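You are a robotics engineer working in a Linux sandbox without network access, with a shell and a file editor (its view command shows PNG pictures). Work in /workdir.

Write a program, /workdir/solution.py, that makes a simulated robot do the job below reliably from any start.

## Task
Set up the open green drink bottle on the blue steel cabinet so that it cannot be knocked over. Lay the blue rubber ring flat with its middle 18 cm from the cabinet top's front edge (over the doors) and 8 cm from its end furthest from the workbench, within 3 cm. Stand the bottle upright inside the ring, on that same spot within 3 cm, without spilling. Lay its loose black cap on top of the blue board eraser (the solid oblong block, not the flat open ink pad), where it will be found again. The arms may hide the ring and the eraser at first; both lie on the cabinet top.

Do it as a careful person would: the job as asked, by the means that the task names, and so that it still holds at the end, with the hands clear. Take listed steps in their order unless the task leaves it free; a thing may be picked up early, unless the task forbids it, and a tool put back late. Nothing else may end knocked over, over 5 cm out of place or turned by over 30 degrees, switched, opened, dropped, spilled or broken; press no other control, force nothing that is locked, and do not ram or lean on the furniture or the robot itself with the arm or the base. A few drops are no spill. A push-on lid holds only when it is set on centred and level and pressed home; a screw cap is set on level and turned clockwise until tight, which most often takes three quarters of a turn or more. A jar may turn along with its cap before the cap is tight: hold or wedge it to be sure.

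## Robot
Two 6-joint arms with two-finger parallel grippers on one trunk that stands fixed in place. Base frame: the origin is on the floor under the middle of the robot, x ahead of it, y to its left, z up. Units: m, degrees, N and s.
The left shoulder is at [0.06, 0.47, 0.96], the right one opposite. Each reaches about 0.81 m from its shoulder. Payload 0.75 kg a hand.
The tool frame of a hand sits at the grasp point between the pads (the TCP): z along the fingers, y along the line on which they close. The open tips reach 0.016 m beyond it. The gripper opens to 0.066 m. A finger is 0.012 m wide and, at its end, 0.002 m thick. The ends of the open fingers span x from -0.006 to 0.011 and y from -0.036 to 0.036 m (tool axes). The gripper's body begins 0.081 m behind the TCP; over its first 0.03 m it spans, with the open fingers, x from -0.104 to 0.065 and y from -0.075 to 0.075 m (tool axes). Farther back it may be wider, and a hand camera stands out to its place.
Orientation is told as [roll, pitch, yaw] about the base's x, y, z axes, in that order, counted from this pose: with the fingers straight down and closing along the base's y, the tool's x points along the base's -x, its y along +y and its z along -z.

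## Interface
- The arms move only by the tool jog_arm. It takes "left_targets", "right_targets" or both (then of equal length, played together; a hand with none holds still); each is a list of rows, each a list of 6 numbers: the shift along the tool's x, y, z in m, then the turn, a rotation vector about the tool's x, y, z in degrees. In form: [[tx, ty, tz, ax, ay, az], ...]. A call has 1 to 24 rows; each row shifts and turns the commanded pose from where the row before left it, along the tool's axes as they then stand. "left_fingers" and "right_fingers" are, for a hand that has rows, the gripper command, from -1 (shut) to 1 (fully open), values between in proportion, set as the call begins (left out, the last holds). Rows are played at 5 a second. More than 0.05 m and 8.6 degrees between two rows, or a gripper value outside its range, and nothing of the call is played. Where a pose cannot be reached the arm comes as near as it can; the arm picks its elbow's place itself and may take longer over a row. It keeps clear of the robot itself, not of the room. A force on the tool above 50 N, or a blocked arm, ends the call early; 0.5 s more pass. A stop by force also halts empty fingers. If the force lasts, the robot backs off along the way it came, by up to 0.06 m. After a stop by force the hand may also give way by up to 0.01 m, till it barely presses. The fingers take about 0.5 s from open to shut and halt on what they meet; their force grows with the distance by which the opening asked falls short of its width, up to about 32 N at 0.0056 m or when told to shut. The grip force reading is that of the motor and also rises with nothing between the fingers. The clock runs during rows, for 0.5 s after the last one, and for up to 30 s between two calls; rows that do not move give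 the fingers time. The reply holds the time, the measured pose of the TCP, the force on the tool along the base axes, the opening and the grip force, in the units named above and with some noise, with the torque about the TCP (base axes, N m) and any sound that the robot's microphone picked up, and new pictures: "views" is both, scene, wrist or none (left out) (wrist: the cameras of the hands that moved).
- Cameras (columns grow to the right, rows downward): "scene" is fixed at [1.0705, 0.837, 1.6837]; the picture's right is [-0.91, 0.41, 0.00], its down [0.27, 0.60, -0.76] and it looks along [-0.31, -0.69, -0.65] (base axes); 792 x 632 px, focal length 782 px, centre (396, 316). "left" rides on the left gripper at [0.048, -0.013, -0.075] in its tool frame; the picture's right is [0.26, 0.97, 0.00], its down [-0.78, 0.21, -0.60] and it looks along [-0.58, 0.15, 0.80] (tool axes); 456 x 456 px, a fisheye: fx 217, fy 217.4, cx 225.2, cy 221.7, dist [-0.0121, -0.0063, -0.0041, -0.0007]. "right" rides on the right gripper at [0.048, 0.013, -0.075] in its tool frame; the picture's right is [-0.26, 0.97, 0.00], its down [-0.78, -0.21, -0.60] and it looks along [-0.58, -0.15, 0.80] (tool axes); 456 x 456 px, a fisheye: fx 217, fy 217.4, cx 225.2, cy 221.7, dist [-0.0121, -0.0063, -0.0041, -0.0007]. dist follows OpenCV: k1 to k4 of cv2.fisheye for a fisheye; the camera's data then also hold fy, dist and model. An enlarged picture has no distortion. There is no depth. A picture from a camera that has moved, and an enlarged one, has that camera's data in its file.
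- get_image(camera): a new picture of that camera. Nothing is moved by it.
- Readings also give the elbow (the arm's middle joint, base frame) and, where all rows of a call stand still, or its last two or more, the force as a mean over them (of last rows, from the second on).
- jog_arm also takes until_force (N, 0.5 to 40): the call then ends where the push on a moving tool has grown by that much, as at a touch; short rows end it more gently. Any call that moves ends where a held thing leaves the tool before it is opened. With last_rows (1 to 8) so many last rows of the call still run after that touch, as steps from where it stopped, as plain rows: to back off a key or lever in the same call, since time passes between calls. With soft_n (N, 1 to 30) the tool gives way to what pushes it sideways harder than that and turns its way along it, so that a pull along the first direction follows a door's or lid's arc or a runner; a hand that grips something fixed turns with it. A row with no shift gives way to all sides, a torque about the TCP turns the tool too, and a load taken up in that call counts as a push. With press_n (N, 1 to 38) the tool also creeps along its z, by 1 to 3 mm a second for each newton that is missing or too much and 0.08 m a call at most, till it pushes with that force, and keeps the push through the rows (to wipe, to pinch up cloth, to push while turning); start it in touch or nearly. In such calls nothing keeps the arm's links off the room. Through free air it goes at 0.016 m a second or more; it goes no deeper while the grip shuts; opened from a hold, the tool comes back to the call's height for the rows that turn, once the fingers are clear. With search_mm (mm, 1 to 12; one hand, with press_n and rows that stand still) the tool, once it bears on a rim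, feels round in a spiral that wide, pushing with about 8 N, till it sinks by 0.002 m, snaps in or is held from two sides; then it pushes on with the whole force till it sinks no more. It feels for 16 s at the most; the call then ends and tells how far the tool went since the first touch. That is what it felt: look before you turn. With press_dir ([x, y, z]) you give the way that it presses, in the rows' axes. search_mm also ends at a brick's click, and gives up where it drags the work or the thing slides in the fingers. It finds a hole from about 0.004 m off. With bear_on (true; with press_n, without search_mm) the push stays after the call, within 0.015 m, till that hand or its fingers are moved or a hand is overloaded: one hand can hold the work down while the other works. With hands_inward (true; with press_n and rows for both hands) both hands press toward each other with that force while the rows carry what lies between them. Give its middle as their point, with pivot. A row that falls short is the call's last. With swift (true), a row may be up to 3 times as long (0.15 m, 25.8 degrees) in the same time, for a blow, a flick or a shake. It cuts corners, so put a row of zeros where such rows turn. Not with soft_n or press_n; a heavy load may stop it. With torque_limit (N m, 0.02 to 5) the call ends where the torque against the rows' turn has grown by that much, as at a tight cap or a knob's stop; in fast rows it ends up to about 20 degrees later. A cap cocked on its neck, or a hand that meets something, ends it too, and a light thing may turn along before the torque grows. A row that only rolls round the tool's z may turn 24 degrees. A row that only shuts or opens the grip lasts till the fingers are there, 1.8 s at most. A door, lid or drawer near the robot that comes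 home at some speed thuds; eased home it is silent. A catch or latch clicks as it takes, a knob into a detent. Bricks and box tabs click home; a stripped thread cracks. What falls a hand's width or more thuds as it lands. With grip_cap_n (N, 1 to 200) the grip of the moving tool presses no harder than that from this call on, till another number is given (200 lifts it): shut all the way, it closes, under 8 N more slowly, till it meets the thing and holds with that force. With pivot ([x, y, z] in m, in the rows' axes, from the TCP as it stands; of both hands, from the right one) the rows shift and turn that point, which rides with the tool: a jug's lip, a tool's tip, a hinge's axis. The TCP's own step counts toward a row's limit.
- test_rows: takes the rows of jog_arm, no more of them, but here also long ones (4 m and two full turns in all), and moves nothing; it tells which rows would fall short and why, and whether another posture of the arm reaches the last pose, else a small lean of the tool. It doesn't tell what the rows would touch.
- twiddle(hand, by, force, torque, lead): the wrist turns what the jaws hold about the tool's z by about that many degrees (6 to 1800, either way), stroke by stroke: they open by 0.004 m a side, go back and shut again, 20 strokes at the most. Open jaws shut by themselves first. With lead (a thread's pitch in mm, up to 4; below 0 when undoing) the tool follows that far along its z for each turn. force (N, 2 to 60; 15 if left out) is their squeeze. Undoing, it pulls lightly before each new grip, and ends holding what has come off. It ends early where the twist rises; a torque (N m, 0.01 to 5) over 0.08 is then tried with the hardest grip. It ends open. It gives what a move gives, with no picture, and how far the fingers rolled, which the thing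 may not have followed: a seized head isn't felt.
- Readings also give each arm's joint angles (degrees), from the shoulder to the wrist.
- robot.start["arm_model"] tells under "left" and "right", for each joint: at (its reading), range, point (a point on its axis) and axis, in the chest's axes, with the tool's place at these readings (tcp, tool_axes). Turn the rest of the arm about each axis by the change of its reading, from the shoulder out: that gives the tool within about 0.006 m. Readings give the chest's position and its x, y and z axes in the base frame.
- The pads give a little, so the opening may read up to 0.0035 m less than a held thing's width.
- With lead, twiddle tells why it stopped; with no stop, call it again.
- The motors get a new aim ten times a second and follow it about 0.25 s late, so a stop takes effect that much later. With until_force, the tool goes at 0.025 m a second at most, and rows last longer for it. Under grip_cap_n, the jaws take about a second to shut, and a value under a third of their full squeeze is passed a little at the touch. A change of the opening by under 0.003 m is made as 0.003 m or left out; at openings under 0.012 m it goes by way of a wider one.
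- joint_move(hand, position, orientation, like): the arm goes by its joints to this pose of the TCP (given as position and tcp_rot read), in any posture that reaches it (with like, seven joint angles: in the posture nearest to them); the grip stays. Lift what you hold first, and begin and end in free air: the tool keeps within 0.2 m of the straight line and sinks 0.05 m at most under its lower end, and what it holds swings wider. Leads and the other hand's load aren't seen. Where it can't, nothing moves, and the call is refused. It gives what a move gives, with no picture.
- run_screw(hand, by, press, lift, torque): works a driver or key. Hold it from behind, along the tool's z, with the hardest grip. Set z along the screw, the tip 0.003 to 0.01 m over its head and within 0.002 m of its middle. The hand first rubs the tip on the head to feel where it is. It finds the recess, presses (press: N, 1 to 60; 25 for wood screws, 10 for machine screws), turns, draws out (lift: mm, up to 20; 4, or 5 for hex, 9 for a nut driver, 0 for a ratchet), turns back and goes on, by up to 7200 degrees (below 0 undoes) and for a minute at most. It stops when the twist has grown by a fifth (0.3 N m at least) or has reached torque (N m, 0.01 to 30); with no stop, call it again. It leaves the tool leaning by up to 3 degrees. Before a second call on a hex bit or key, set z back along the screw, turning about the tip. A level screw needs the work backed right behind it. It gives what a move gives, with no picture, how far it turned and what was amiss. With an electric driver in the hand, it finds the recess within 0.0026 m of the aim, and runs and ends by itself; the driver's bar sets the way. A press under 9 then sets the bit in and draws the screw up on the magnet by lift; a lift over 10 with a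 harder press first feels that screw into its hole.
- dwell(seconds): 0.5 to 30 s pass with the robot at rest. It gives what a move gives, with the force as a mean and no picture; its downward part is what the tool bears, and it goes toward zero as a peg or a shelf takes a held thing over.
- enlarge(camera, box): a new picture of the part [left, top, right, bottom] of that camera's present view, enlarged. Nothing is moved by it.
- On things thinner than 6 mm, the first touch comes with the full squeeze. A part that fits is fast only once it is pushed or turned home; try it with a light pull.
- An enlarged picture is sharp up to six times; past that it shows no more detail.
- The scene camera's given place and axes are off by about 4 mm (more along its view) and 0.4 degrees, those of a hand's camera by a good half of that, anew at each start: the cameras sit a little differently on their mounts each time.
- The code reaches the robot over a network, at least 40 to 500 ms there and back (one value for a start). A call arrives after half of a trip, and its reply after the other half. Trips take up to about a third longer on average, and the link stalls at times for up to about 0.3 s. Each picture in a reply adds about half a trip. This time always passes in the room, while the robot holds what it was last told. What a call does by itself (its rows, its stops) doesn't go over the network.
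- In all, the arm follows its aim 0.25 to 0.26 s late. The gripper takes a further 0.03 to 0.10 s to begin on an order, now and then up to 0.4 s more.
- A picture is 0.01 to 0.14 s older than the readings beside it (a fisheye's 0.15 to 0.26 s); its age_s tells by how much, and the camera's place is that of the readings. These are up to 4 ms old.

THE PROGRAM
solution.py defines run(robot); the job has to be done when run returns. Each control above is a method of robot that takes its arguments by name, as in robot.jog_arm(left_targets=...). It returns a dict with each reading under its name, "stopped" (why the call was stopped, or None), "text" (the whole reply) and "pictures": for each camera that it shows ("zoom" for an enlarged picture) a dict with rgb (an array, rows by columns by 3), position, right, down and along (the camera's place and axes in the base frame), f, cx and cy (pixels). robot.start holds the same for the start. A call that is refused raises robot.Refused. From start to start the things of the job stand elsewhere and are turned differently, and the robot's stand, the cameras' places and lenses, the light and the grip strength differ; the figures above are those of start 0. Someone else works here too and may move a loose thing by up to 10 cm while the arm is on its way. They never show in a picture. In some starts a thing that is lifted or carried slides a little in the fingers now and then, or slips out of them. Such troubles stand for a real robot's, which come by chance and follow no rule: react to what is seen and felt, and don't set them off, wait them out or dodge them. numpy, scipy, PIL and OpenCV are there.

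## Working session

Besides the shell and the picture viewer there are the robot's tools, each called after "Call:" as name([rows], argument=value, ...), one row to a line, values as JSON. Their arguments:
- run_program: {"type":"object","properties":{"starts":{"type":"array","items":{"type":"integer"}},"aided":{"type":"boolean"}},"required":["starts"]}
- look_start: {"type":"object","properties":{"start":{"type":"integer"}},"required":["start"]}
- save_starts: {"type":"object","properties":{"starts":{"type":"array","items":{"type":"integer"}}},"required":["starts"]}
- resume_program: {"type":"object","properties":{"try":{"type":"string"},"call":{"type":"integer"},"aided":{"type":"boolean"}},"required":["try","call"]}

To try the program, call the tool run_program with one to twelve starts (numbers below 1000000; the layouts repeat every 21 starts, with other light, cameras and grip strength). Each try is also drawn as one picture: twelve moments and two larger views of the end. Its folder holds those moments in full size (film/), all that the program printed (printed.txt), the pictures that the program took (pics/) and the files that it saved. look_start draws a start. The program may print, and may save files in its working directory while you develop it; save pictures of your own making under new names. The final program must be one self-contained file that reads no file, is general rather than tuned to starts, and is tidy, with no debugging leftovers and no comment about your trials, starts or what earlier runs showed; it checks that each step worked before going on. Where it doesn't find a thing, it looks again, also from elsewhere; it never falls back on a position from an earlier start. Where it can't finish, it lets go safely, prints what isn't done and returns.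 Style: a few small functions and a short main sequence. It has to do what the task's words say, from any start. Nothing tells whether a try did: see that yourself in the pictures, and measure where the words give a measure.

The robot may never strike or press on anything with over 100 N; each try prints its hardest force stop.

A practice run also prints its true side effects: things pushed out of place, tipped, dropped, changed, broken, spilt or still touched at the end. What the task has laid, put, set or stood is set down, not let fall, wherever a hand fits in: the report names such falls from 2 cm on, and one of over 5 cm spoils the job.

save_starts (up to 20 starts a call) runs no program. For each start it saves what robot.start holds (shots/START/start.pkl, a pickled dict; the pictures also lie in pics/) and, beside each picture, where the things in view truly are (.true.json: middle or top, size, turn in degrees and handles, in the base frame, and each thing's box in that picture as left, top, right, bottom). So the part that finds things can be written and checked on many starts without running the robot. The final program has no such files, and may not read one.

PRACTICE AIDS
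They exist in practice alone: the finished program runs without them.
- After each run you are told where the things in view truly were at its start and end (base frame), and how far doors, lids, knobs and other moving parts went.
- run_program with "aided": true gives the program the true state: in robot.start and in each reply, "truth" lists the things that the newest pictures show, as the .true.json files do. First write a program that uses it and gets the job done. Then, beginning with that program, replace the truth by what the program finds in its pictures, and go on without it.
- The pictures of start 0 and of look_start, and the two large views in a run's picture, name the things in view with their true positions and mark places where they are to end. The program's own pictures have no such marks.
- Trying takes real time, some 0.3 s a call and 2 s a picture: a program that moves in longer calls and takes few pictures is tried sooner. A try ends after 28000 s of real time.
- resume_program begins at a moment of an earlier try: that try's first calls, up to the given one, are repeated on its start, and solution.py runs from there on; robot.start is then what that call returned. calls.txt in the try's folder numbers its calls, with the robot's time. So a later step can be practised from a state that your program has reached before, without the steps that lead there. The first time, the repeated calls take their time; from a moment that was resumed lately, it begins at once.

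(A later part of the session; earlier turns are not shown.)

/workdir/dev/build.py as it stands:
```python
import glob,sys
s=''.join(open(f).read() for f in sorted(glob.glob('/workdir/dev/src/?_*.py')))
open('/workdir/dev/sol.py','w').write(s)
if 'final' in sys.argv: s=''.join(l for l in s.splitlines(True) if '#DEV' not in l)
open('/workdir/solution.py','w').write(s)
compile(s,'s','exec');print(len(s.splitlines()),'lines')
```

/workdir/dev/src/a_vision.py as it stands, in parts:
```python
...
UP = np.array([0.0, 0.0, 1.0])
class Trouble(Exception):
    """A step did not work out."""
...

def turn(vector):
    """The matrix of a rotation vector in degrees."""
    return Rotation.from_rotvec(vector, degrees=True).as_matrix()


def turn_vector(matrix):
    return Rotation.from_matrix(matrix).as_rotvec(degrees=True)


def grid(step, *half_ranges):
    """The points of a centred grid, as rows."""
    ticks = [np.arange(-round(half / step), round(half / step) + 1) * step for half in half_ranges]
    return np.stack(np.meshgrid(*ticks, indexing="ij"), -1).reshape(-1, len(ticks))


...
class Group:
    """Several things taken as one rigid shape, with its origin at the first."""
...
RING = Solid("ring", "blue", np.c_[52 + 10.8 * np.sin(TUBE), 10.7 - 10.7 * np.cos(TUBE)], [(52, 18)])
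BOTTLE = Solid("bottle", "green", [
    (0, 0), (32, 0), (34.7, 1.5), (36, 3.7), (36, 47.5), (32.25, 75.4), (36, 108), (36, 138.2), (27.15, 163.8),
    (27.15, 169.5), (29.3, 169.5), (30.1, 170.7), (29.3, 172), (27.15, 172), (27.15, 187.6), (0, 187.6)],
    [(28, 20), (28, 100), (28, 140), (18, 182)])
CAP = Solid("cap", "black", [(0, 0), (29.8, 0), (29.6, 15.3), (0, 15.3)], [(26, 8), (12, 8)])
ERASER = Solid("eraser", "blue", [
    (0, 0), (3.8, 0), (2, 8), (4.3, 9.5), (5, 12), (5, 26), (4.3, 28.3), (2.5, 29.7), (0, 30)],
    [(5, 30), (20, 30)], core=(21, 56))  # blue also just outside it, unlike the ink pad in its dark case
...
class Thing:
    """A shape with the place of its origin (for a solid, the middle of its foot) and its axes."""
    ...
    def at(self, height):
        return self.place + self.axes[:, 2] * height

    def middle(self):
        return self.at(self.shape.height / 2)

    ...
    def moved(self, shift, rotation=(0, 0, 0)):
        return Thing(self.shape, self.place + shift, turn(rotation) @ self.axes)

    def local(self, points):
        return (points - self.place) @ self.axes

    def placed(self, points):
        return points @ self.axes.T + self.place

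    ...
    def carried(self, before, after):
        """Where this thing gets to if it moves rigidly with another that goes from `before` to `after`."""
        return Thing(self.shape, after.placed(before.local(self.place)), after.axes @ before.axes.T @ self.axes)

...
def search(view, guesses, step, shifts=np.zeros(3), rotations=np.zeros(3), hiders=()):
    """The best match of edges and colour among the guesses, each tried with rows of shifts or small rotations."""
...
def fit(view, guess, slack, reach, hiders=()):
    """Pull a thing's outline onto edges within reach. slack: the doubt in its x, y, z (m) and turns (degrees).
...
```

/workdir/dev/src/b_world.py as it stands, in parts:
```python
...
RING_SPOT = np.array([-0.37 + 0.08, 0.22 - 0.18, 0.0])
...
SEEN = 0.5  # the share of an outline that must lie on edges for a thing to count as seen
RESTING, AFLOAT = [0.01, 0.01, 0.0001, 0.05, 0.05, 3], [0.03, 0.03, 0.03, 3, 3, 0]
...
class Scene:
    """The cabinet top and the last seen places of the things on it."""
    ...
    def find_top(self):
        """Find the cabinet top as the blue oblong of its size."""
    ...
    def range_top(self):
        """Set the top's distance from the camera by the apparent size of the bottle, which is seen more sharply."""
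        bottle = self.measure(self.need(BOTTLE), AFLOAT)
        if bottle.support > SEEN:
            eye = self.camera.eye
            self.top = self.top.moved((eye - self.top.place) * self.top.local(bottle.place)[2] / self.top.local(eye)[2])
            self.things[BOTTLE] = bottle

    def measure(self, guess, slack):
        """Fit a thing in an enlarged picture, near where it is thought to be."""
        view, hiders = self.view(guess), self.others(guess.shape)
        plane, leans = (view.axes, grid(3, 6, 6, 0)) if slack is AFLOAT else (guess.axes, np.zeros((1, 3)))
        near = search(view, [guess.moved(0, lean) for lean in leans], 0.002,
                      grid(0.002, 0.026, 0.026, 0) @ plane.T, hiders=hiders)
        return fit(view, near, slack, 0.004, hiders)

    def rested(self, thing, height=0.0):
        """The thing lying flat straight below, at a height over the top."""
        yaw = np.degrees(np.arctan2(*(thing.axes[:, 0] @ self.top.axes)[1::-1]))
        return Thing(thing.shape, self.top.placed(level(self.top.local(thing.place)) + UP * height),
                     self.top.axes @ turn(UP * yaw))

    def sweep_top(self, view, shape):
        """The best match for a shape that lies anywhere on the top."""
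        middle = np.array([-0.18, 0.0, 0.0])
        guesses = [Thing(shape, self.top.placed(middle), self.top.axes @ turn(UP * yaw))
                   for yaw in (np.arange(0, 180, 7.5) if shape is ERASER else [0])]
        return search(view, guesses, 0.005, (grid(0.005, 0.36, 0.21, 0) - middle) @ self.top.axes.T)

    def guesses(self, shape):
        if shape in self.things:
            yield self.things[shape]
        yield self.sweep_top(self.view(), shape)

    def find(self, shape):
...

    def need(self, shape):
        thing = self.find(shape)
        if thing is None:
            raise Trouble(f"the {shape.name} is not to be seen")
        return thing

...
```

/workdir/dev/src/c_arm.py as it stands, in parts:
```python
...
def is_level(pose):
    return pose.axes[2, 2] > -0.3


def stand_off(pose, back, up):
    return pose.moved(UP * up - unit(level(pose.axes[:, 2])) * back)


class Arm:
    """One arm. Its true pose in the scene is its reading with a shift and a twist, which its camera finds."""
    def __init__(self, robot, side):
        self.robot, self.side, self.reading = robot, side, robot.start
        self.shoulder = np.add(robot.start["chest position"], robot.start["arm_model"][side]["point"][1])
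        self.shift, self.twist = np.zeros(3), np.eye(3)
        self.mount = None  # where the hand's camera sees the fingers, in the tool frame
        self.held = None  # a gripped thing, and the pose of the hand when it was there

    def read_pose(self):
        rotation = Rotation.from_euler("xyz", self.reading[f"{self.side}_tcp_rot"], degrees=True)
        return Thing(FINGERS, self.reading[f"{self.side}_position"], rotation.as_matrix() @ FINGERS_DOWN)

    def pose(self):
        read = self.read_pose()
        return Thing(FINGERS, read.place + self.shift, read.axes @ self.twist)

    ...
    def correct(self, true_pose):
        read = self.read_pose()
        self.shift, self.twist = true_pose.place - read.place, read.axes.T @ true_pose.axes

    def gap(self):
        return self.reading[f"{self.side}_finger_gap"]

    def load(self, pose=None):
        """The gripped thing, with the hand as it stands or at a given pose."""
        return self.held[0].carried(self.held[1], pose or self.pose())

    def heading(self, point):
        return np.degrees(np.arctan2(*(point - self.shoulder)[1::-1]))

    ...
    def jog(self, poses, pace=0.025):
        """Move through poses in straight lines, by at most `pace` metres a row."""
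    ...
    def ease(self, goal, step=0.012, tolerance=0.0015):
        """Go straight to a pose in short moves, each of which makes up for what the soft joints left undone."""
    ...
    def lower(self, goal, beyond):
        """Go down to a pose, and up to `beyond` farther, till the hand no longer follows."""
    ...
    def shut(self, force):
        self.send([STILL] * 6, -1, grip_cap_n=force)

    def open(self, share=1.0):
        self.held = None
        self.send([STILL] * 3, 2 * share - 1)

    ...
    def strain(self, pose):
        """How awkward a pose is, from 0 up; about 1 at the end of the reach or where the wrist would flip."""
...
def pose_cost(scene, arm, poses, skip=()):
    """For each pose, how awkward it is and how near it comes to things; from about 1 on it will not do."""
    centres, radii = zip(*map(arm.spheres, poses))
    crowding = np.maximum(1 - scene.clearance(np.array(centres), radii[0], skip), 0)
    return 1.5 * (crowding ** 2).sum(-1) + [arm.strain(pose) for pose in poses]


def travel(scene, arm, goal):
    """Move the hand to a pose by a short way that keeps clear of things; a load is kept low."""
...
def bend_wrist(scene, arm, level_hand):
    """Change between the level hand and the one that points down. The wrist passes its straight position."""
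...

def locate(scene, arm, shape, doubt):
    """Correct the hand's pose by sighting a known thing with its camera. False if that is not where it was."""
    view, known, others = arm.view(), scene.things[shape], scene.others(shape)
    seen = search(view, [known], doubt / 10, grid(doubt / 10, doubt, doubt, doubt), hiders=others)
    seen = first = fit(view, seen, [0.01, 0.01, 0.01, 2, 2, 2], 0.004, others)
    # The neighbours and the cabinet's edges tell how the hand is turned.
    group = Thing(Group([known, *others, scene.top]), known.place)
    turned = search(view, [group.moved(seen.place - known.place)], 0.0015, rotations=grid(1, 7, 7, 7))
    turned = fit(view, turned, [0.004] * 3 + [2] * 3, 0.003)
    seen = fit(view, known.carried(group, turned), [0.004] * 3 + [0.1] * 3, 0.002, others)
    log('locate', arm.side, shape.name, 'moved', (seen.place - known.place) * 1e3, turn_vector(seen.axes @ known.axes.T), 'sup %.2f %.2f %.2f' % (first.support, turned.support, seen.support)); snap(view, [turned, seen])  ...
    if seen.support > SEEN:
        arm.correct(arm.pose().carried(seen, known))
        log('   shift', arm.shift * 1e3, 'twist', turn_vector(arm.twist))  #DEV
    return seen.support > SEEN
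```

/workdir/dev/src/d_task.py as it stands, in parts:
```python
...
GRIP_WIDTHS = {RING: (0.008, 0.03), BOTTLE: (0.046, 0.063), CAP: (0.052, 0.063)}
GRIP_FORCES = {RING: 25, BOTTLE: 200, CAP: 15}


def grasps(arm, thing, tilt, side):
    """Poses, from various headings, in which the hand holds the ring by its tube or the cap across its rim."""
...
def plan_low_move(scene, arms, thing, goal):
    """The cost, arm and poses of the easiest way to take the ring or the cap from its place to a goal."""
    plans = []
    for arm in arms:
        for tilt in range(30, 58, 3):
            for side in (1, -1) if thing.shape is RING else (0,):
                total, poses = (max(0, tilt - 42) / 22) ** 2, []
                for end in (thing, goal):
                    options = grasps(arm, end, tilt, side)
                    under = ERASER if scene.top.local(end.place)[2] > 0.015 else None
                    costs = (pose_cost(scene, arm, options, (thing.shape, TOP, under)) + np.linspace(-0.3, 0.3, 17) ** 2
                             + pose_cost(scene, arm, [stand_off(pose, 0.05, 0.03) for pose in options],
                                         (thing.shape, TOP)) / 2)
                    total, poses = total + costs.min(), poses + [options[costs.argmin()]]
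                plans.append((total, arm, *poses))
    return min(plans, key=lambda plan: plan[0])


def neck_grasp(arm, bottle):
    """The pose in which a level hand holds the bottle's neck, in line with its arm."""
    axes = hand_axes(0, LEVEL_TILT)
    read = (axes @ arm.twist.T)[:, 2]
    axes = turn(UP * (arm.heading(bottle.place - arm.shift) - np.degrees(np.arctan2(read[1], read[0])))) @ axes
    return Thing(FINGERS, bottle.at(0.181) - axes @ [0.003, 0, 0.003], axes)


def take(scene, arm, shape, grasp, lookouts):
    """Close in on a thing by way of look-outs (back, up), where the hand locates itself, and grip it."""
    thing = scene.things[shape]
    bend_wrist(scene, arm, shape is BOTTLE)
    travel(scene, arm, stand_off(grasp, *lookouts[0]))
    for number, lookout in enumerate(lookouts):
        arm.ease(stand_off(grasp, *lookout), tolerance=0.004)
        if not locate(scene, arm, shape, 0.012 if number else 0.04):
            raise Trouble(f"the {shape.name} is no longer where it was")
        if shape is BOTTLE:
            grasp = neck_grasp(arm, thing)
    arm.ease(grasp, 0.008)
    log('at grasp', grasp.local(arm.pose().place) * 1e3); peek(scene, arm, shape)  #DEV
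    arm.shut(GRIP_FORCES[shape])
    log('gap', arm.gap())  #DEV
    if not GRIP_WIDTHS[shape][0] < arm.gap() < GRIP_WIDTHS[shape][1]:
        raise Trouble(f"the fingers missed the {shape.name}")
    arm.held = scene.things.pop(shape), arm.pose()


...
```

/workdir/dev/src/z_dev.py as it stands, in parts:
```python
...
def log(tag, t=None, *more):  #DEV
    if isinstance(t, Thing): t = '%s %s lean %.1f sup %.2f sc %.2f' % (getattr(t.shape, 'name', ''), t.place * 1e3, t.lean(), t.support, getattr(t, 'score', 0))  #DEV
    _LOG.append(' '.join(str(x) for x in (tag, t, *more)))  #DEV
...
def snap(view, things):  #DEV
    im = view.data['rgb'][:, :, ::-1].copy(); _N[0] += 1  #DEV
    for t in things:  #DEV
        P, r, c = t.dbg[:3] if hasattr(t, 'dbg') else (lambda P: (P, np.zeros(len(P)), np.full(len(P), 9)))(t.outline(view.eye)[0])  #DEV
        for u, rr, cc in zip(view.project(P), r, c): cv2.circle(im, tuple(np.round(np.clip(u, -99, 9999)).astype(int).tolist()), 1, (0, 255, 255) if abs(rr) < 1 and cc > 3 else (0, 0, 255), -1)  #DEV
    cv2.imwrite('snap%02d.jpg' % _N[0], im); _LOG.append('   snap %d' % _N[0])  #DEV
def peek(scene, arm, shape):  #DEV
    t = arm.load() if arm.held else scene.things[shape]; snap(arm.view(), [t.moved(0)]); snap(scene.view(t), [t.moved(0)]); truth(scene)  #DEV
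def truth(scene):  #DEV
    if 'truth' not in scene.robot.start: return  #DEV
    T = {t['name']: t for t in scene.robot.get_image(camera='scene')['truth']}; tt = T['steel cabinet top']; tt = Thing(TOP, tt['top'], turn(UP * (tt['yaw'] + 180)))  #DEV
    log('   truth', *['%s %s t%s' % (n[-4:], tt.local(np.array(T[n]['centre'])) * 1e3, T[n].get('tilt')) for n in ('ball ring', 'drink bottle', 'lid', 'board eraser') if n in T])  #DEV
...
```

View /workdir/dev/a.png

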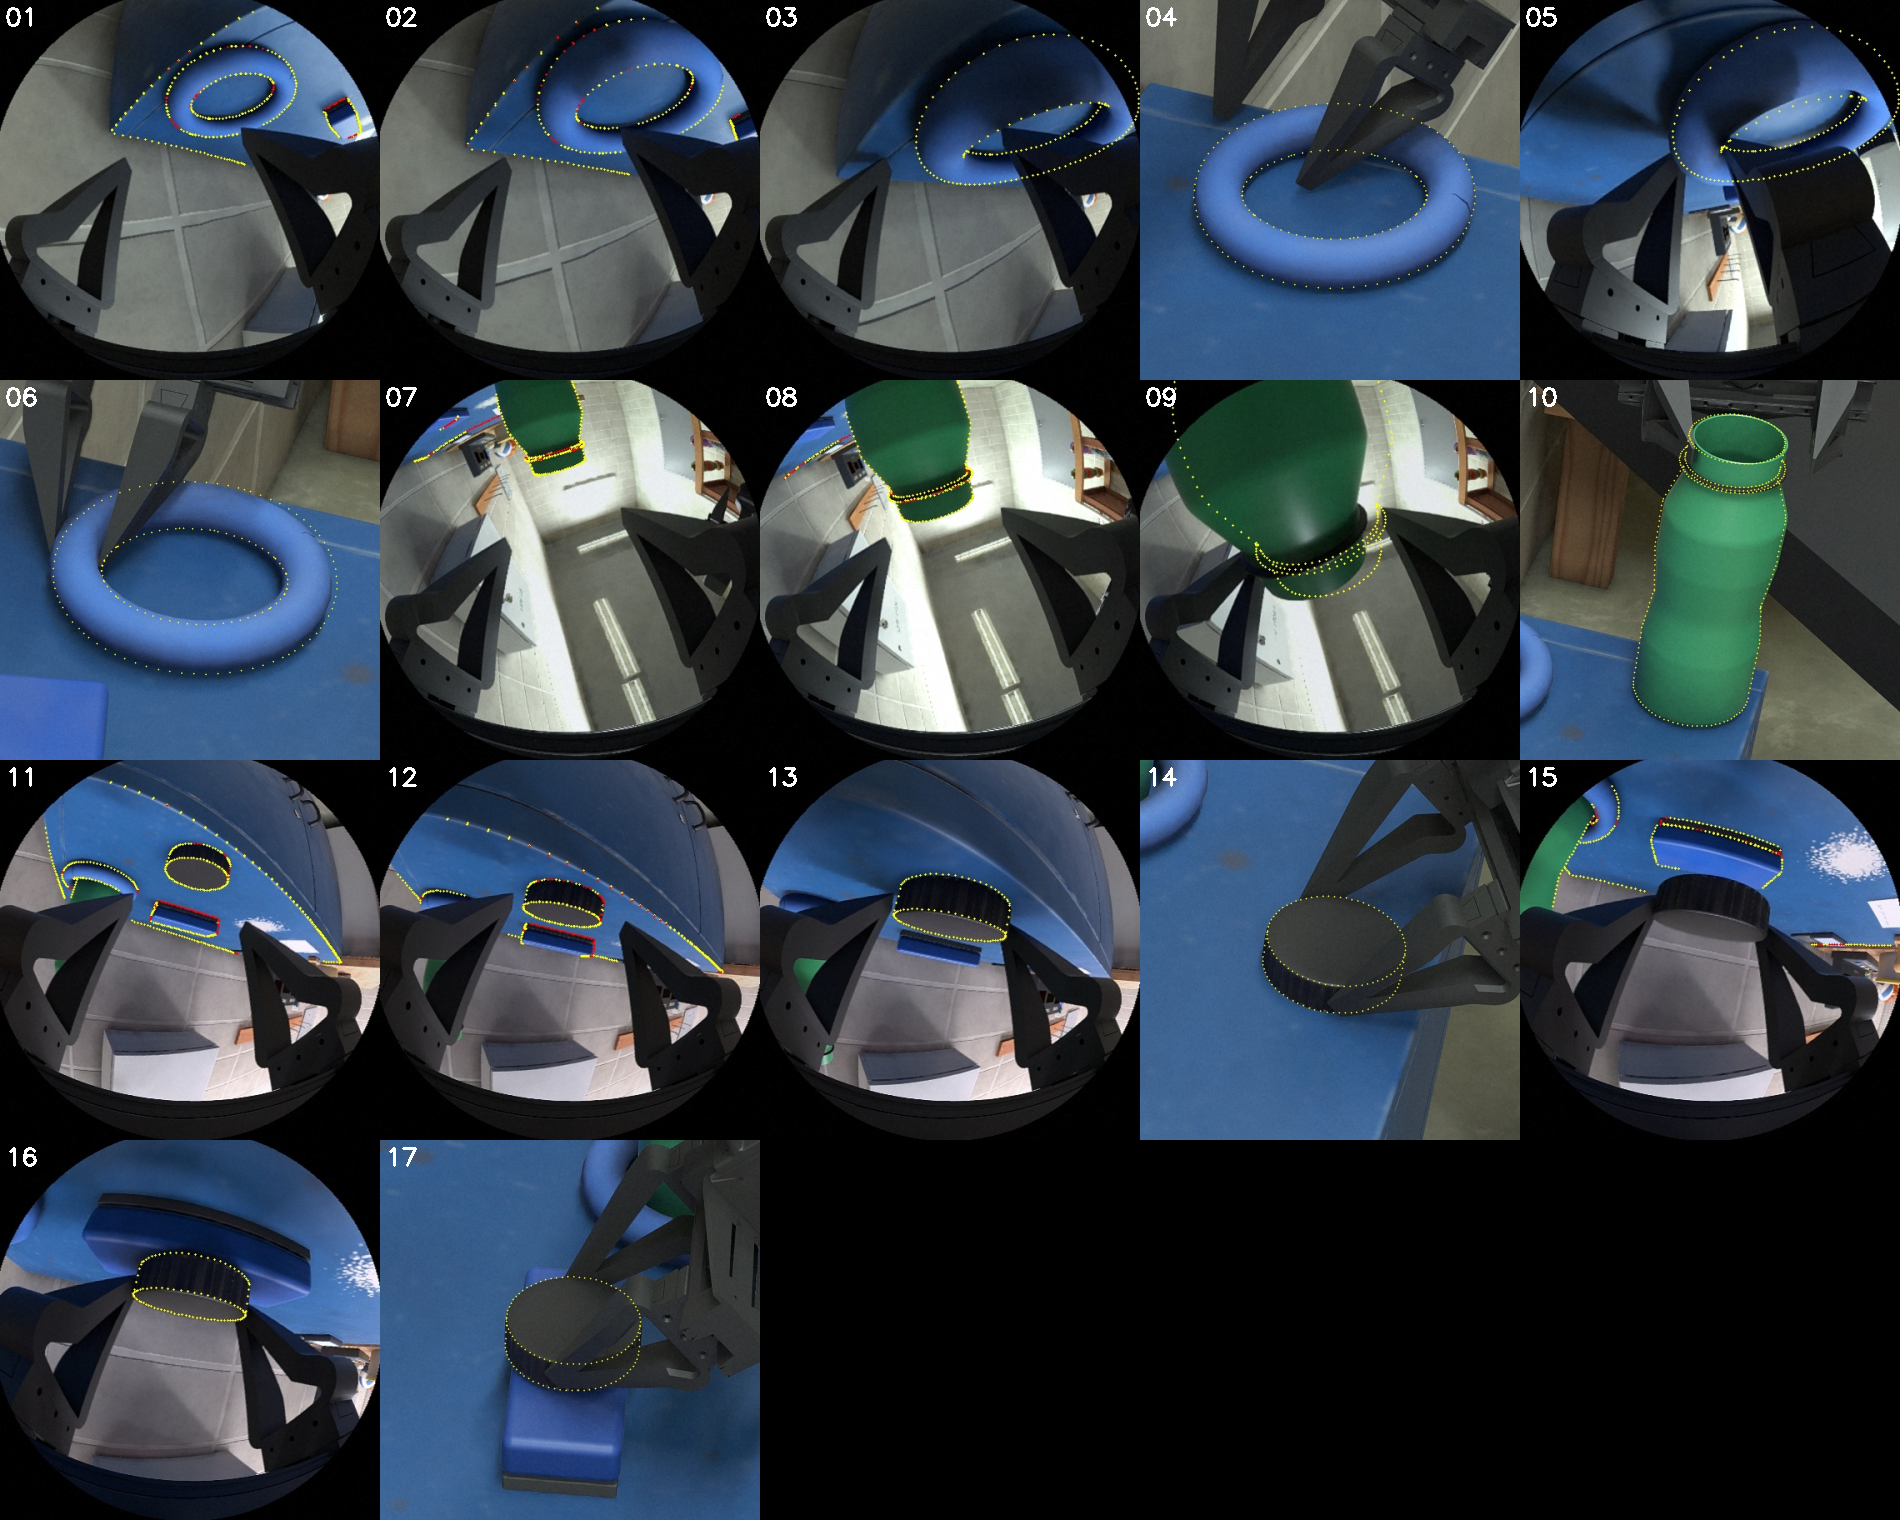

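View /workdir/runs/008_start0/film.png

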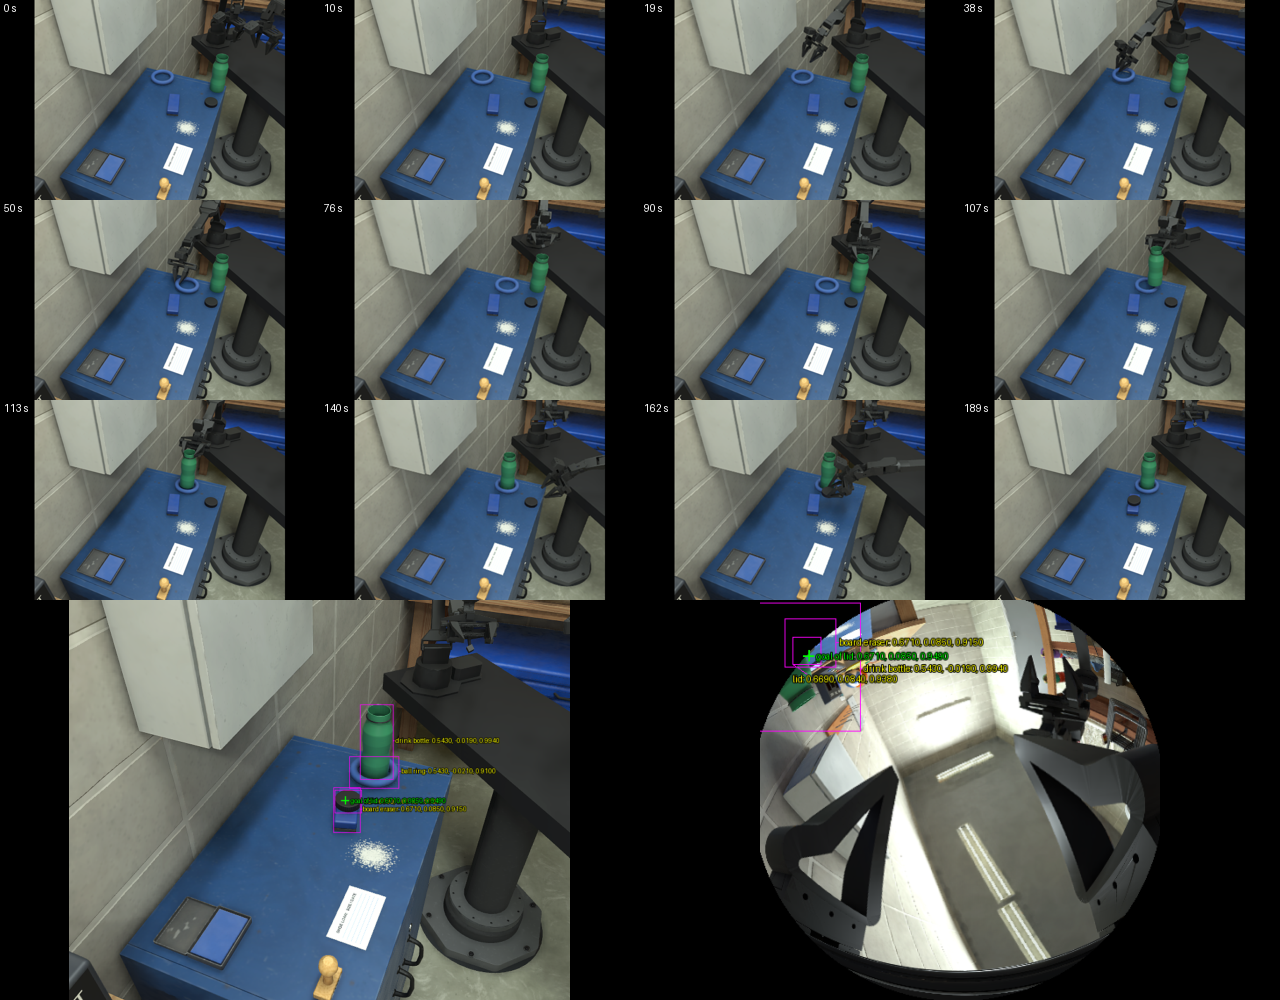

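```bash
cd /workdir/runs/008_start0 && grep -E '^  \.|^gap|^held' log.txt | sed -E 's/ +/ /g; s/ F \[[^]]*\]//; s/^held.*/held/' | cut -c1-110 | sed -n '8,75p'
```

```text
 . 26.0 r n3 cmd [ 9.1 0.7 -7.6] at [ 614.3 -195.8 952.5] q [ 30 31 0 76 -22 36 34] gap 65.9 
 . 27.2 r n3 cmd [ 8.4 0.5 -7.1] at [ 622.9 -194.4 945.6] q [ 30 33 0 74 -22 36 33] gap 65.9 
 . 29.3 r n2 cmd [ 2.8 0.4 -7.1] at [ 625.5 -194.7 938.7] q [ 30 34 0 73 -22 36 33] gap 65.9 
 . 30.3 r n2 cmd [ 3.1 1.3 -7.2] at [ 628.8 -193.9 931.5] q [ 30 35 0 73 -22 35 34] gap 65.9 
 . 31.3 r n2 cmd [ 2.7 0.9 -7. ] at [ 632.4 -192.9 924.2] q [ 30 36 0 72 -23 34 34] gap 65.9 
 . 32.3 r n2 cmd [ 1.9 0.4 -6.8] at [ 633.6 -192.6 917.5] q [ 30 37 0 72 -23 34 34] gap 65.9 
 . 35.6 r n6 cmd [0. 0. 0.] at [ 635.5 -191.4 919.4] q [ 30 37 0 72 -24 33 34] gap 21.8 
gap 0.0218
 . 36.8 r n3 cmd [-3.9 -0.8 11. ] at [ 634.8 -192.1 918.4] q [ 30 37 0 72 -23 34 34] gap 21.8 
 . 38.2 r n4 cmd [-6.7 -0.4 23.2] at [ 626.1 -194.9 929.2] q [ 30 35 0 73 -22 36 33] gap 21.8 
 . 39.4 r n3 cmd [ 1.4 1.9 12.2] at [ 625.5 -193.5 939.8] q [ 30 34 0 73 -22 36 32] gap 21.8 
 . 42.8 r n14 cmd [-86.2 109. -1.6] at [576.6 -62.7 962.7] q [ 37 37 0 64 6 36 -10] gap 21.1 
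 . 43.8 r n2 cmd [-0.3 0.3 -9.1] at [576.3 -62. 957.2] q [ 37 37 0 64 6 36 -10] gap 21.1 
 . 45.0 r n3 cmd [ -0.4 -0.2 -12.7] at [576. -61.9 941.3] q [ 37 38 0 64 6 36 -10] gap 21.1 
 . 46.0 r n2 cmd [-0.1 0.3 -5.9] at [575.9 -59.8 938.5] q [ 37 39 0 64 7 35 -11] gap 21.1 
 . 47.0 r n2 cmd [ 0.2 -0.2 -6.6] at [577.1 -60.7 933.7] q [ 37 39 0 65 7 34 -10] gap 21.1 
 . 47.9 r n2 cmd [-1. 0.4 -8.4] at [576.4 -60.9 924.7] q [ 37 40 0 65 7 34 -10] gap 21.1 
 . 48.9 r n2 cmd [-0.2 0.7 -3. ] at [576.4 -60.6 922.7] q [ 37 40 0 65 7 34 -11] gap 21.1 
 . 49.9 r n2 cmd [-0.2 0.4 -3. ] at [576.4 -59.7 922.5] q [ 37 40 0 65 8 34 -11] gap 21.1 
 . 52.1 r n3 cmd [0. 0. 0.] at [576.6 -60. 922.3] q [ 37 40 0 65 7 34 -11] gap 40.0 
 . 53.3 r n3 cmd [-6.2 -6. 11.3] at [571.8 -63.9 917. ] q [ 37 39 0 68 8 33 -11] gap 40.0 
 . 54.9 r n5 cmd [-7.5 -7.8 28. ] at [561.1 -71.6 935.6] q [ 37 36 0 70 7 35 -11] gap 40.0 
 . 56.3 r n4 cmd [-3.8 -6.6 20.4] at [556.3 -78.3 954.7] q [ 37 32 0 72 7 34 -12] gap 40.0 
 . 57.5 r n3 cmd [-5.2 -5.8 12.5] at [552. -83. 969.3] q [ 37 30 0 74 7 35 -12] gap 40.0 
 . 62.3 r n21 cmd [-307.3 -128.4 271.2] at [ 178. -211.3 1159.3] q [ 66 -18 0 90 -1 97 1] gap 40.0 
 . 64.1 r n3 cmd [0. 0. 0.] at [ 177.9 -211.3 1159.3] q [ 67 -18 0 90 -2 97 1] gap 65.9 
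 . 67.0 r n8 cmd [ 51. 104.1 2. ] at [ 225.8 -110.5 1169. ] q [ 65 4 0 65 0 100 0] gap 65.9 
 . 70.3 r n0 cmd [0. 0. 0.] at [ 230.6 -102.9 1149.5] q [ 65 -24 0 138 -1 -28 1] gap 65.9 
 . 72.7 r n9 cmd [126.3 49.2 -44.8] at [ 349.2 -46.7 1108.2] q [ 56 2 0 123 0 -41 0] gap 65.9 
 . 73.7 r n2 cmd [ 2.2 3.7 -6.1] at [ 352.7 -44.3 1103.2] q [ 56 3 0 123 1 -41 0] gap 65.9 
 . 76.0 r n3 cmd [ 5.3 9.2 -2. ] at [ 357. -34.2 1100.7] q [ 56 4 0 120 0 -40 0] gap 65.9 
 . 77.2 r n3 cmd [ 6.3 8.4 -1.4] at [ 362.9 -25.4 1099.6] q [ 56 6 0 118 0 -40 0] gap 65.9 
 . 78.4 r n3 cmd [ 5.7 8.8 -2.4] at [ 368.5 -16.3 1096.8] q [ 56 8 0 116 -1 -38 1] gap 65.9 
 . 79.5 r n3 cmd [ 5.5 8.9 -1.5] at [ 374.4 -8.1 1095.9] q [ 56 10 0 114 -1 -37 1] gap 65.9 
 . 80.7 r n3 cmd [ 5. 10. -2.5] at [ 380.4 1.2 1093.4] q [ 56 12 0 111 -1 -37 0] gap 65.9 
 . 81.9 r n3 cmd [ 4.2 9.9 -2. ] at [ 385.3 10.7 1090.9] q [ 56 13 0 109 -2 -36 1] gap 65.9 
 . 84.0 r n2 cmd [ 3.6 6.7 -1.1] at [ 388.9 16.8 1089.7] q [ 56 15 0 107 -2 -36 1] gap 65.9 
 . 85.0 r n2 cmd [ 3.6 7.3 -1. ] at [ 392.8 24.4 1088.9] q [ 56 16 0 105 -1 -35 1] gap 65.9 
 . 86.0 r n2 cmd [ 3.3 6.5 -1.3] at [ 396.2 31. 1087.6] q [ 56 17 0 103 -1 -34 1] gap 65.9 
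 . 87.0 r n2 cmd [ 3.5 6.6 -1.1] at [ 399.8 38. 1086.9] q [ 56 19 0 102 -1 -34 1] gap 65.9 
 . 88.0 r n2 cmd [ 3.5 6.3 -1.5] at [ 403.4 44.4 1084. ] q [ 56 20 0 100 -1 -34 1] gap 65.9 
 . 88.9 r n2 cmd [3.5 6.6 0.4] at [ 408.1 50.4 1085.1] q [ 56 22 0 98 -1 -34 0] gap 65.9 
 . 89.9 r n2 cmd [ 2.4 7.3 -1.9] at [ 411. 57.7 1084.2] q [ 56 23 0 96 0 -32 0] gap 65.9 
 . 92.3 r n6 cmd [0. 0. 0.] at [ 410.2 58.6 1084.6] q [ 56 23 0 96 0 -32 0] gap 51.2 
gap 0.0512
 . 93.3 r n2 cmd [0. 0. 6.7] at [ 411. 59.4 1084.7] q [ 56 23 0 95 0 -32 0] gap 51.2 
 . 94.5 r n3 cmd [-0.7 -0.6 13.2] at [ 411.7 61.1 1084.9] q [ 56 23 0 95 0 -30 0] gap 51.2 
 . 95.7 r n3 cmd [-1.3 -2.3 19.7] at [ 411.1 60.4 1086.8] q [ 56 22 0 95 0 -29 0] gap 51.2 
 . 96.8 r n3 cmd [-1. -2. 17.8] at [ 408.7 59.7 1103.8] q [ 56 21 0 94 -1 -29 1] gap 51.2 
held
 . 98.8 r n2 cmd [ 3.8 -4.3 6. ] at [ 411.2 55.8 1110.4] q [ 56 20 0 94 -2 -28 3] gap 51.2 
 . 99.8 r n2 cmd [ 4.9 -4.5 5.5] at [ 415.8 51.3 1116.4] q [ 55 19 0 94 -2 -26 4] gap 51.2 
held
 . 102.3 r n4 cmd [ 25.3 -15.9 -0. ] at [ 441.3 34.5 1120.7] q [ 53 19 0 93 -2 -26 5] gap 49.9 
 . 103.7 r n4 cmd [ 25.7 -14.1 -4.2] at [ 465.7 18.2 1129.8] q [ 50 19 0 92 -3 -26 6] gap 50.2 
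 . 105.2 r n5 cmd [ 27.1 -12.9 -13.2] at [ 491.7 4.5 1126.3] q [ 47 21 0 90 -3 -25 6] gap 49.9 
 . 106.8 r n5 cmd [ 26.6 -14.6 -10. ] at [ 520. -9.2 1116.1] q [ 45 23 0 88 -2 -25 5] gap 50.2 
 . 108.2 r n4 cmd [ 24.3 -15.7 0.5] at [ 544.1 -24.4 1116.9] q [ 42 24 0 86 -3 -24 5] gap 50.2 
held
 . 110.4 r n3 cmd [ 4.7 4.2 -7.5] at [ 548.5 -19.2 1109.9] q [ 42 26 0 84 -4 -22 4] gap 49.9 
held
 . 112.4 r n2 cmd [ 1.6 1.2 -9.2] at [ 550.9 -17.9 1101.6] q [ 42 27 0 84 -4 -23 4] gap 49.9 
held
 . 114.4 r n2 cmd [-1. -1.1 -5.1] at [ 551.6 -19.3 1100.5] q [ 42 27 0 84 -3 -23 2] gap 49.9 
 . 115.4 r n2 cmd [-2.6 -0.7 -9.2] at [ 550.1 -21. 1091.5] q [ 42 27 0 86 -2 -25 2] gap 49.9 
 . 116.4 r n2 cmd [-1.1 1. -3. ] at [ 549.4 -19.9 1088.6] q [ 42 27 0 86 -3 -25 3] gap 49.9 
 . 117.3 r n2 cmd [-0.4 -0.2 -3. ] at [ 548.4 -19.6 1085.5] q [ 42 27 0 86 -3 -26 3] gap 49.9 
 . 118.3 r n2 cmd [ 0.6 -0.4 -3. ] at [ 548.4 -19.5 1085.4] q [ 42 27 0 86 -3 -26 3] gap 49.9 
```

```bash
cd /workdir/dev && python3 - <<'EOF'
s=open('src/c_arm.py').read()
a=s.index('def locate(')
s=s[:a]+'''def locate(scene, arm, shape, doubt):
    """Correct the hand's pose by sighting a known thing with its camera. False if that is not where it was."""
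    view, known, others = arm.view(), scene.things[shape], scene.others(shape)
    seen = search(view, [known], doubt / 10, grid(doubt / 10, doubt, doubt, doubt), hiders=others)
    slack = [0.015, 0.015, 0.015, 3, 3, 3 if shape is ERASER else 0]
    seen = fit(view, seen, slack, 0.004, others)
    first = turned = seen  #DEV
    if not is_level(arm.pose()):
        # The neighbours and the cabinet's edges, which a level hand hardly sees, tell how the hand is turned.
        group = Thing(Group([known, *others, scene.top]), known.place)
        turned = search(view, [group.moved(seen.place - known.place)], 0.0015, rotations=grid(1, *[200 * doubt] * 3))
        turned = fit(view, turned, [0.004] * 3 + [2] * 3, 0.003)
        seen, slack = known.carried(group, turned), [0.004] * 3 + [0.1] * 3
    seen = fit(view, seen, slack, 0.002, others)
    log('locate', arm.side, shape.name, 'moved', (seen.middle() - known.middle()) * 1e3, turn_vector(seen.axes @ known.axes.T), 'sup %.2f %.2f %.2f' % (first.support, turned.support, seen.support)); snap(view, [turned, seen])  #DEV
    if seen.support > SEEN:
        arm.correct(arm.pose().carried(seen, known))
        log('   shift', arm.shift * 1e3, 'twist', turn_vector(arm.twist))  #DEV
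    return seen.support > SEEN
'''
s=s.replace('''        self.held = None  # a gripped thing, and the pose of the hand when it was there
''','''        self.held = None  # a gripped thing, and the pose of the hand when it was there
        self.taken_from = None
''')
open('src/c_arm.py','w').write(s)

s=open('src/b_world.py').read()
s=s.replace('''    def measure(self, guess, slack):''','''    def measure(self, guess, slack, doubt=0.024):''').replace("grid(0.002, 0.026, 0.026, 0)","grid(0.002, doubt, doubt, 0)")
s=s.replace('''        yield self.sweep_top(self.view(), shape)
''','''        if shape is CAP and ERASER in self.things:
            yield Thing(CAP, self.things[ERASER].at(ERASER.height), self.top.axes)
        yield self.sweep_top(self.view(), shape)
''')
s=s.replace('''    def need(self, shape):''','''    def has_moved(self, shape):
        """Whether a thing is seen beside its last place."""
        seen = self.measure(self.things[shape], RESTING, 0.05)
        log('check', seen, (seen.place - self.things[shape].place) * 1e3)  #DEV
        return seen.support > SEEN and apart(seen.place, self.things[shape].place) > 0.008

    def need(self, shape):''')
open('src/b_world.py','w').write(s)

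s=open('src/a_vision.py').read()
s=s.replace('''def turn(vector):''','''def apart(a, b):
    return np.linalg.norm(a - b)


def turn(vector):''')
open('src/a_vision.py','w').write(s)

s=open('src/d_task.py').read()
a=s.index('def take(')
s=s[:a]+'''def is_gripping(arm):
    least, most = GRIP_WIDTHS[arm.held[0].shape]
    return least < arm.gap() < most


def check_grip(arm):
    if not is_gripping(arm):
        raise Trouble(f"the {arm.held[0].shape.name} is not in the fingers")


def take(scene, arm, shape, grasp):
    """Close in on a thing by way of look-outs, where the hand locates itself, then grip it and lift it a little."""
    bend_wrist(scene, arm, shape is BOTTLE)
    travel(scene, arm, stand_off(grasp, *LOOK_OUTS[shape][0]))
    for number, look_out in enumerate(LOOK_OUTS[shape]):
        arm.ease(stand_off(grasp, *look_out), tolerance=0.004)
        if (number == 0 and scene.has_moved(shape)) or not locate(scene, arm, shape, 0.012 if number else 0.04):
            raise Trouble(f"the {shape.name} is no longer where it was")
        if shape is BOTTLE:
            grasp = neck_grasp(arm, scene.things[BOTTLE])
    arm.ease(grasp, 0.008)
    log('at grasp', grasp.local(arm.pose().place) * 1e3); peek(scene, arm, shape)  #DEV
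    arm.shut(GRIP_FORCES[shape])
    log('gap', arm.gap())  #DEV
    arm.taken_from = scene.things.pop(shape)
    arm.held = arm.taken_from, arm.pose()
    check_grip(arm)
    arm.ease(stand_off(arm.pose(), 0.002, 0.018), 0.01, 0.005)
    check_grip(arm)


def let_go(scene, arm, height=0.0):
    """Open the hand on a thing that rests at a height over the top."""
    thing = scene.rested(arm.load(), height)
    scene.things[thing.shape] = thing
    arm.open(0.6 if thing.shape is RING else 1.0)


def put_low(scene, arm, goal, release):
    """Carry the ring or the cap to a goal, with the hand turned as in `release`, and set it down."""
    release = release.moved(goal.place - arm.load(release).place)
    travel(scene, arm, stand_off(release, 0, 0.022))
    arm.ease(stand_off(release, 0, 0.016), tolerance=0.004)
    check_grip(arm)
    arm.lower(release, 0.006)
    peek(scene, arm, goal.shape)  #DEV
    let_go(scene, arm, scene.top.local(goal.place)[2])


def sight_bottle(scene, arm):
    """Measure the bottle in the hand with the scene camera."""
    check_grip(arm)
    bottle = scene.measure(arm.load(), AFLOAT)
    log('held', bottle, 'vs expected', (bottle.place - arm.load().place) * 1e3, 'top', scene.top.local(bottle.place) * 1e3); truth(scene)  #DEV
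    if bottle.support > SEEN:
        arm.held = bottle, arm.pose()


def holding_upright(scene, arm, foot):
    """The pose of the hand, in line with its arm, in which the bottle stands upright with its foot at a place."""
    sight_bottle(scene, arm)
    bottle, read = arm.load(), arm.read_pose().axes[:, 2]
    swing = arm.heading(foot - arm.shift) - np.degrees(np.arctan2(read[1], read[0]))
    upright = bottle.moved(foot - bottle.place, np.degrees(np.cross(bottle.axes[:, 2], scene.top.axes[:, 2])))
    return arm.pose().carried(bottle, upright.moved(0, UP * swing))


def put_bottle(scene, arm, foot):
    """Carry the bottle just over the ring's height to a place and lower it there, under the scene camera's eye."""
    arm.ease(holding_upright(scene, arm, scene.rested(arm.load(), 0.034).place), tolerance=0.004)
    for height in (0.034, 0.026, 0.014):
        arm.ease(holding_upright(scene, arm, foot + UP * height), 0.03, 0.002)
    arm.lower(holding_upright(scene, arm, foot), 0.006)
    sight_bottle(scene, arm)  #DEV
    let_go(scene, arm)


def put_back(scene, arm):
    """Set a thing that is still in the fingers down where it was taken from."""
    if not is_gripping(arm):
        let_go(scene, arm)
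    elif arm.taken_from.shape is BOTTLE:
        put_bottle(scene, arm, arm.taken_from.place)
    else:
        put_low(scene, arm, arm.taken_from, arm.held[1])


def park(scene, arm):
    """Empty the hand and draw it back."""
    if arm.held:
        put_back(scene, arm)
    home = arm.home(is_level(arm.pose()))
    if scene.top is None:
        arm.jog([home])
    elif apart(home.place, arm.pose().place) > 0.04:
        if pose_cost(scene, arm, [arm.pose()])[0] > 0.2:
            arm.ease(stand_off(arm.pose(), 0, 0.02), 0.011, 0.006)
            arm.ease(stand_off(arm.pose(), 0.04, 0.025), 0.025, 0.012)
        travel(scene, arm, home)
    if arm.gap() < 0.065:
        arm.open()


# ---------------------------------------------------------------- the job

def survey(scene, arms):
    for arm in arms:
        park(scene, arm)
    if scene.top is None:
        scene.find_top()
        scene.range_top()
    for shape in (BOTTLE, ERASER, RING, CAP):
        scene.need(shape)
    truth(scene)  #DEV


def lay_ring(scene, arms):
    goal = Thing(RING, scene.top.placed(RING_SPOT), scene.top.axes)
    cost, arm, grasp, release = plan_low_move(scene, arms, scene.things[RING], goal)
    take(scene, arm, RING, grasp)
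    put_low(scene, arm, goal, release)


def stand_bottle(scene, arms):
    bottle, goal = scene.things[BOTTLE], Thing(BOTTLE, scene.things[RING].place)
    arm = min(arms[::-1], key=lambda arm: round(pose_cost(
        scene, arm, [neck_grasp(arm, bottle), neck_grasp(arm, goal)], [BOTTLE]).sum()))
    take(scene, arm, BOTTLE, neck_grasp(arm, bottle))
    if apart(scene.need(RING).place, goal.place) > 0.008:
        raise Trouble("the ring is no longer where it was")
    put_bottle(scene, arm, scene.things[RING].place)


def lay_cap(scene, arms):
    goal = Thing(CAP, scene.things[ERASER].at(ERASER.height), scene.top.axes)
    cost, arm, grasp, release = plan_low_move(scene, arms, scene.things[CAP], goal)
    take(scene, arm, CAP, grasp)
    travel(scene, arm, stand_off(release, 0.07, 0.025))
    if scene.has_moved(ERASER) or not locate(scene, arm, ERASER, 0.03):
        raise Trouble("the eraser is no longer where it was")
    put_low(scene, arm, goal, release)


def unfinished(scene):
    """The steps that the last survey does not show as done, in their order."""
    ring, bottle, cap, eraser = (scene.things[shape] for shape in (RING, BOTTLE, CAP, ERASER))
    done = {lay_ring: apart(ring.place, scene.top.placed(RING_SPOT)) < 0.017,
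            stand_bottle: apart(bottle.place, ring.place) < 0.011,
            lay_cap: apart(cap.place, eraser.at(ERASER.height)) < 0.013}
    return [step for step in STEPS if not done[step]]


STEPS = {lay_ring: "laying the ring on its spot", stand_bottle: "standing the bottle in the ring",
         lay_cap: "laying the cap on the eraser"}


def run(robot):
    scene, arms = Scene(robot), [Arm(robot, "left"), Arm(robot, "right")]
    to_do = list(STEPS)
    for tries_left in range(8, -1, -1):
        try:
            survey(scene, arms)
            to_do = unfinished(scene)
            if not to_do or not tries_left:
                break
            to_do[0](scene, arms)
        except (Trouble, robot.Refused) as trouble:
            print(f"Trouble: {trouble}")
            log('TROUBLE', trouble)  #DEV
    print("Not done: " + "; ".join(STEPS[step] for step in to_do) if to_do else "Done.")
'''
s=s.replace("GRIP_FORCES = {RING: 25, BOTTLE: 200, CAP: 15}\n","""GRIP_FORCES = {RING: 25, BOTTLE: 200, CAP: 15}
LOOK_OUTS = {RING: [(0.05, 0.06), (0.012, 0.028)], BOTTLE: [(0.11, 0.02), (0.052, 0.006), (0.022, 0.002)],
             CAP: [(0.05, 0.06), (0.035, 0.018)]}  # how far back from the grip, and how far above it
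""")
s=s.replace('''    return min(plans, key=lambda plan: plan[0])
''','''    cost, arm, grasp, release = min(plans, key=lambda plan: plan[0])
    log('plan', thing.shape.name, arm.side, '%.2f' % cost, *[np.array([np.degrees(np.arccos(-p.axes[2, 2])), np.degrees(np.arctan2(p.axes[1, 2], p.axes[0, 2])) - arm.heading(p.place), arm.strain(p) * 100]) for p in (grasp, release)])  #DEV
    if cost > 4:
        raise Trouble(f"the {thing.shape.name} cannot be reached")
    return cost, arm, grasp, release
''')
open('src/d_task.py','w').write(s)
EOF
python3 build.py
cat > rep.py <<'EOF'
import sys,glob,re,numpy as np
def nums(s): return np.array(re.findall(r'-?\d+\.?\d*(?:e[-+]\d+)?',s),float)
for d in sorted(glob.glob(f'/workdir/runs/{sys.argv[1]}_start*'),key=lambda d:int(d.split('start')[1])):
    L=open(d+'/log.txt').read().splitlines();o=[d.split('start')[1]]
    sup={}
    for l in L:
        w=l.split()
        if not w:continue
        if w[0]=='find':sup.setdefault(w[1][0],[]).append(float(w[w.index('sup')+1]))
        if w[0]=='held':sup.setdefault('h',[]).append(float(w[w.index('sup')+1]))
        if w[0]=='locate':sup.setdefault(w[2][0].upper(),[]).append(float(w[-1]));sup.setdefault('G',[]).append(float(w[-2]))
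    o.append(' '.join('%s%.0f'%(k,100*min(v)) for k,v in sorted(sup.items())))
    o.append('plan '+' '.join(l.split()[2][0]+l.split()[3] for l in L if l.startswith('plan')))
    o.append('worst %.2f'%max([float(l.split()[-1]) for l in L if l.startswith('travel')]+[0]))
    o.append('gap '+' '.join('%.0f'%(1e3*float(l.split()[1])) for l in L if l.startswith('gap')))
    S=np.array([nums(l) for l in L if l.startswith('   shift')]+[[0]*6])
    o.append('sh %.0f tw %.1f'%(np.linalg.norm(S[:,:3],axis=1).max(),np.linalg.norm(S[:,3:],axis=1).max()))
    o.append('lean %.1f'%max([float(l.split('lean')[1].split()[0]) for l in L if l.startswith('held')]+[0]))
    o+= [l[8:70] for l in L if l.startswith('TROUBLE')][:3]
    print(' | '.join(o))
EOF
```

```text
947 lines
```

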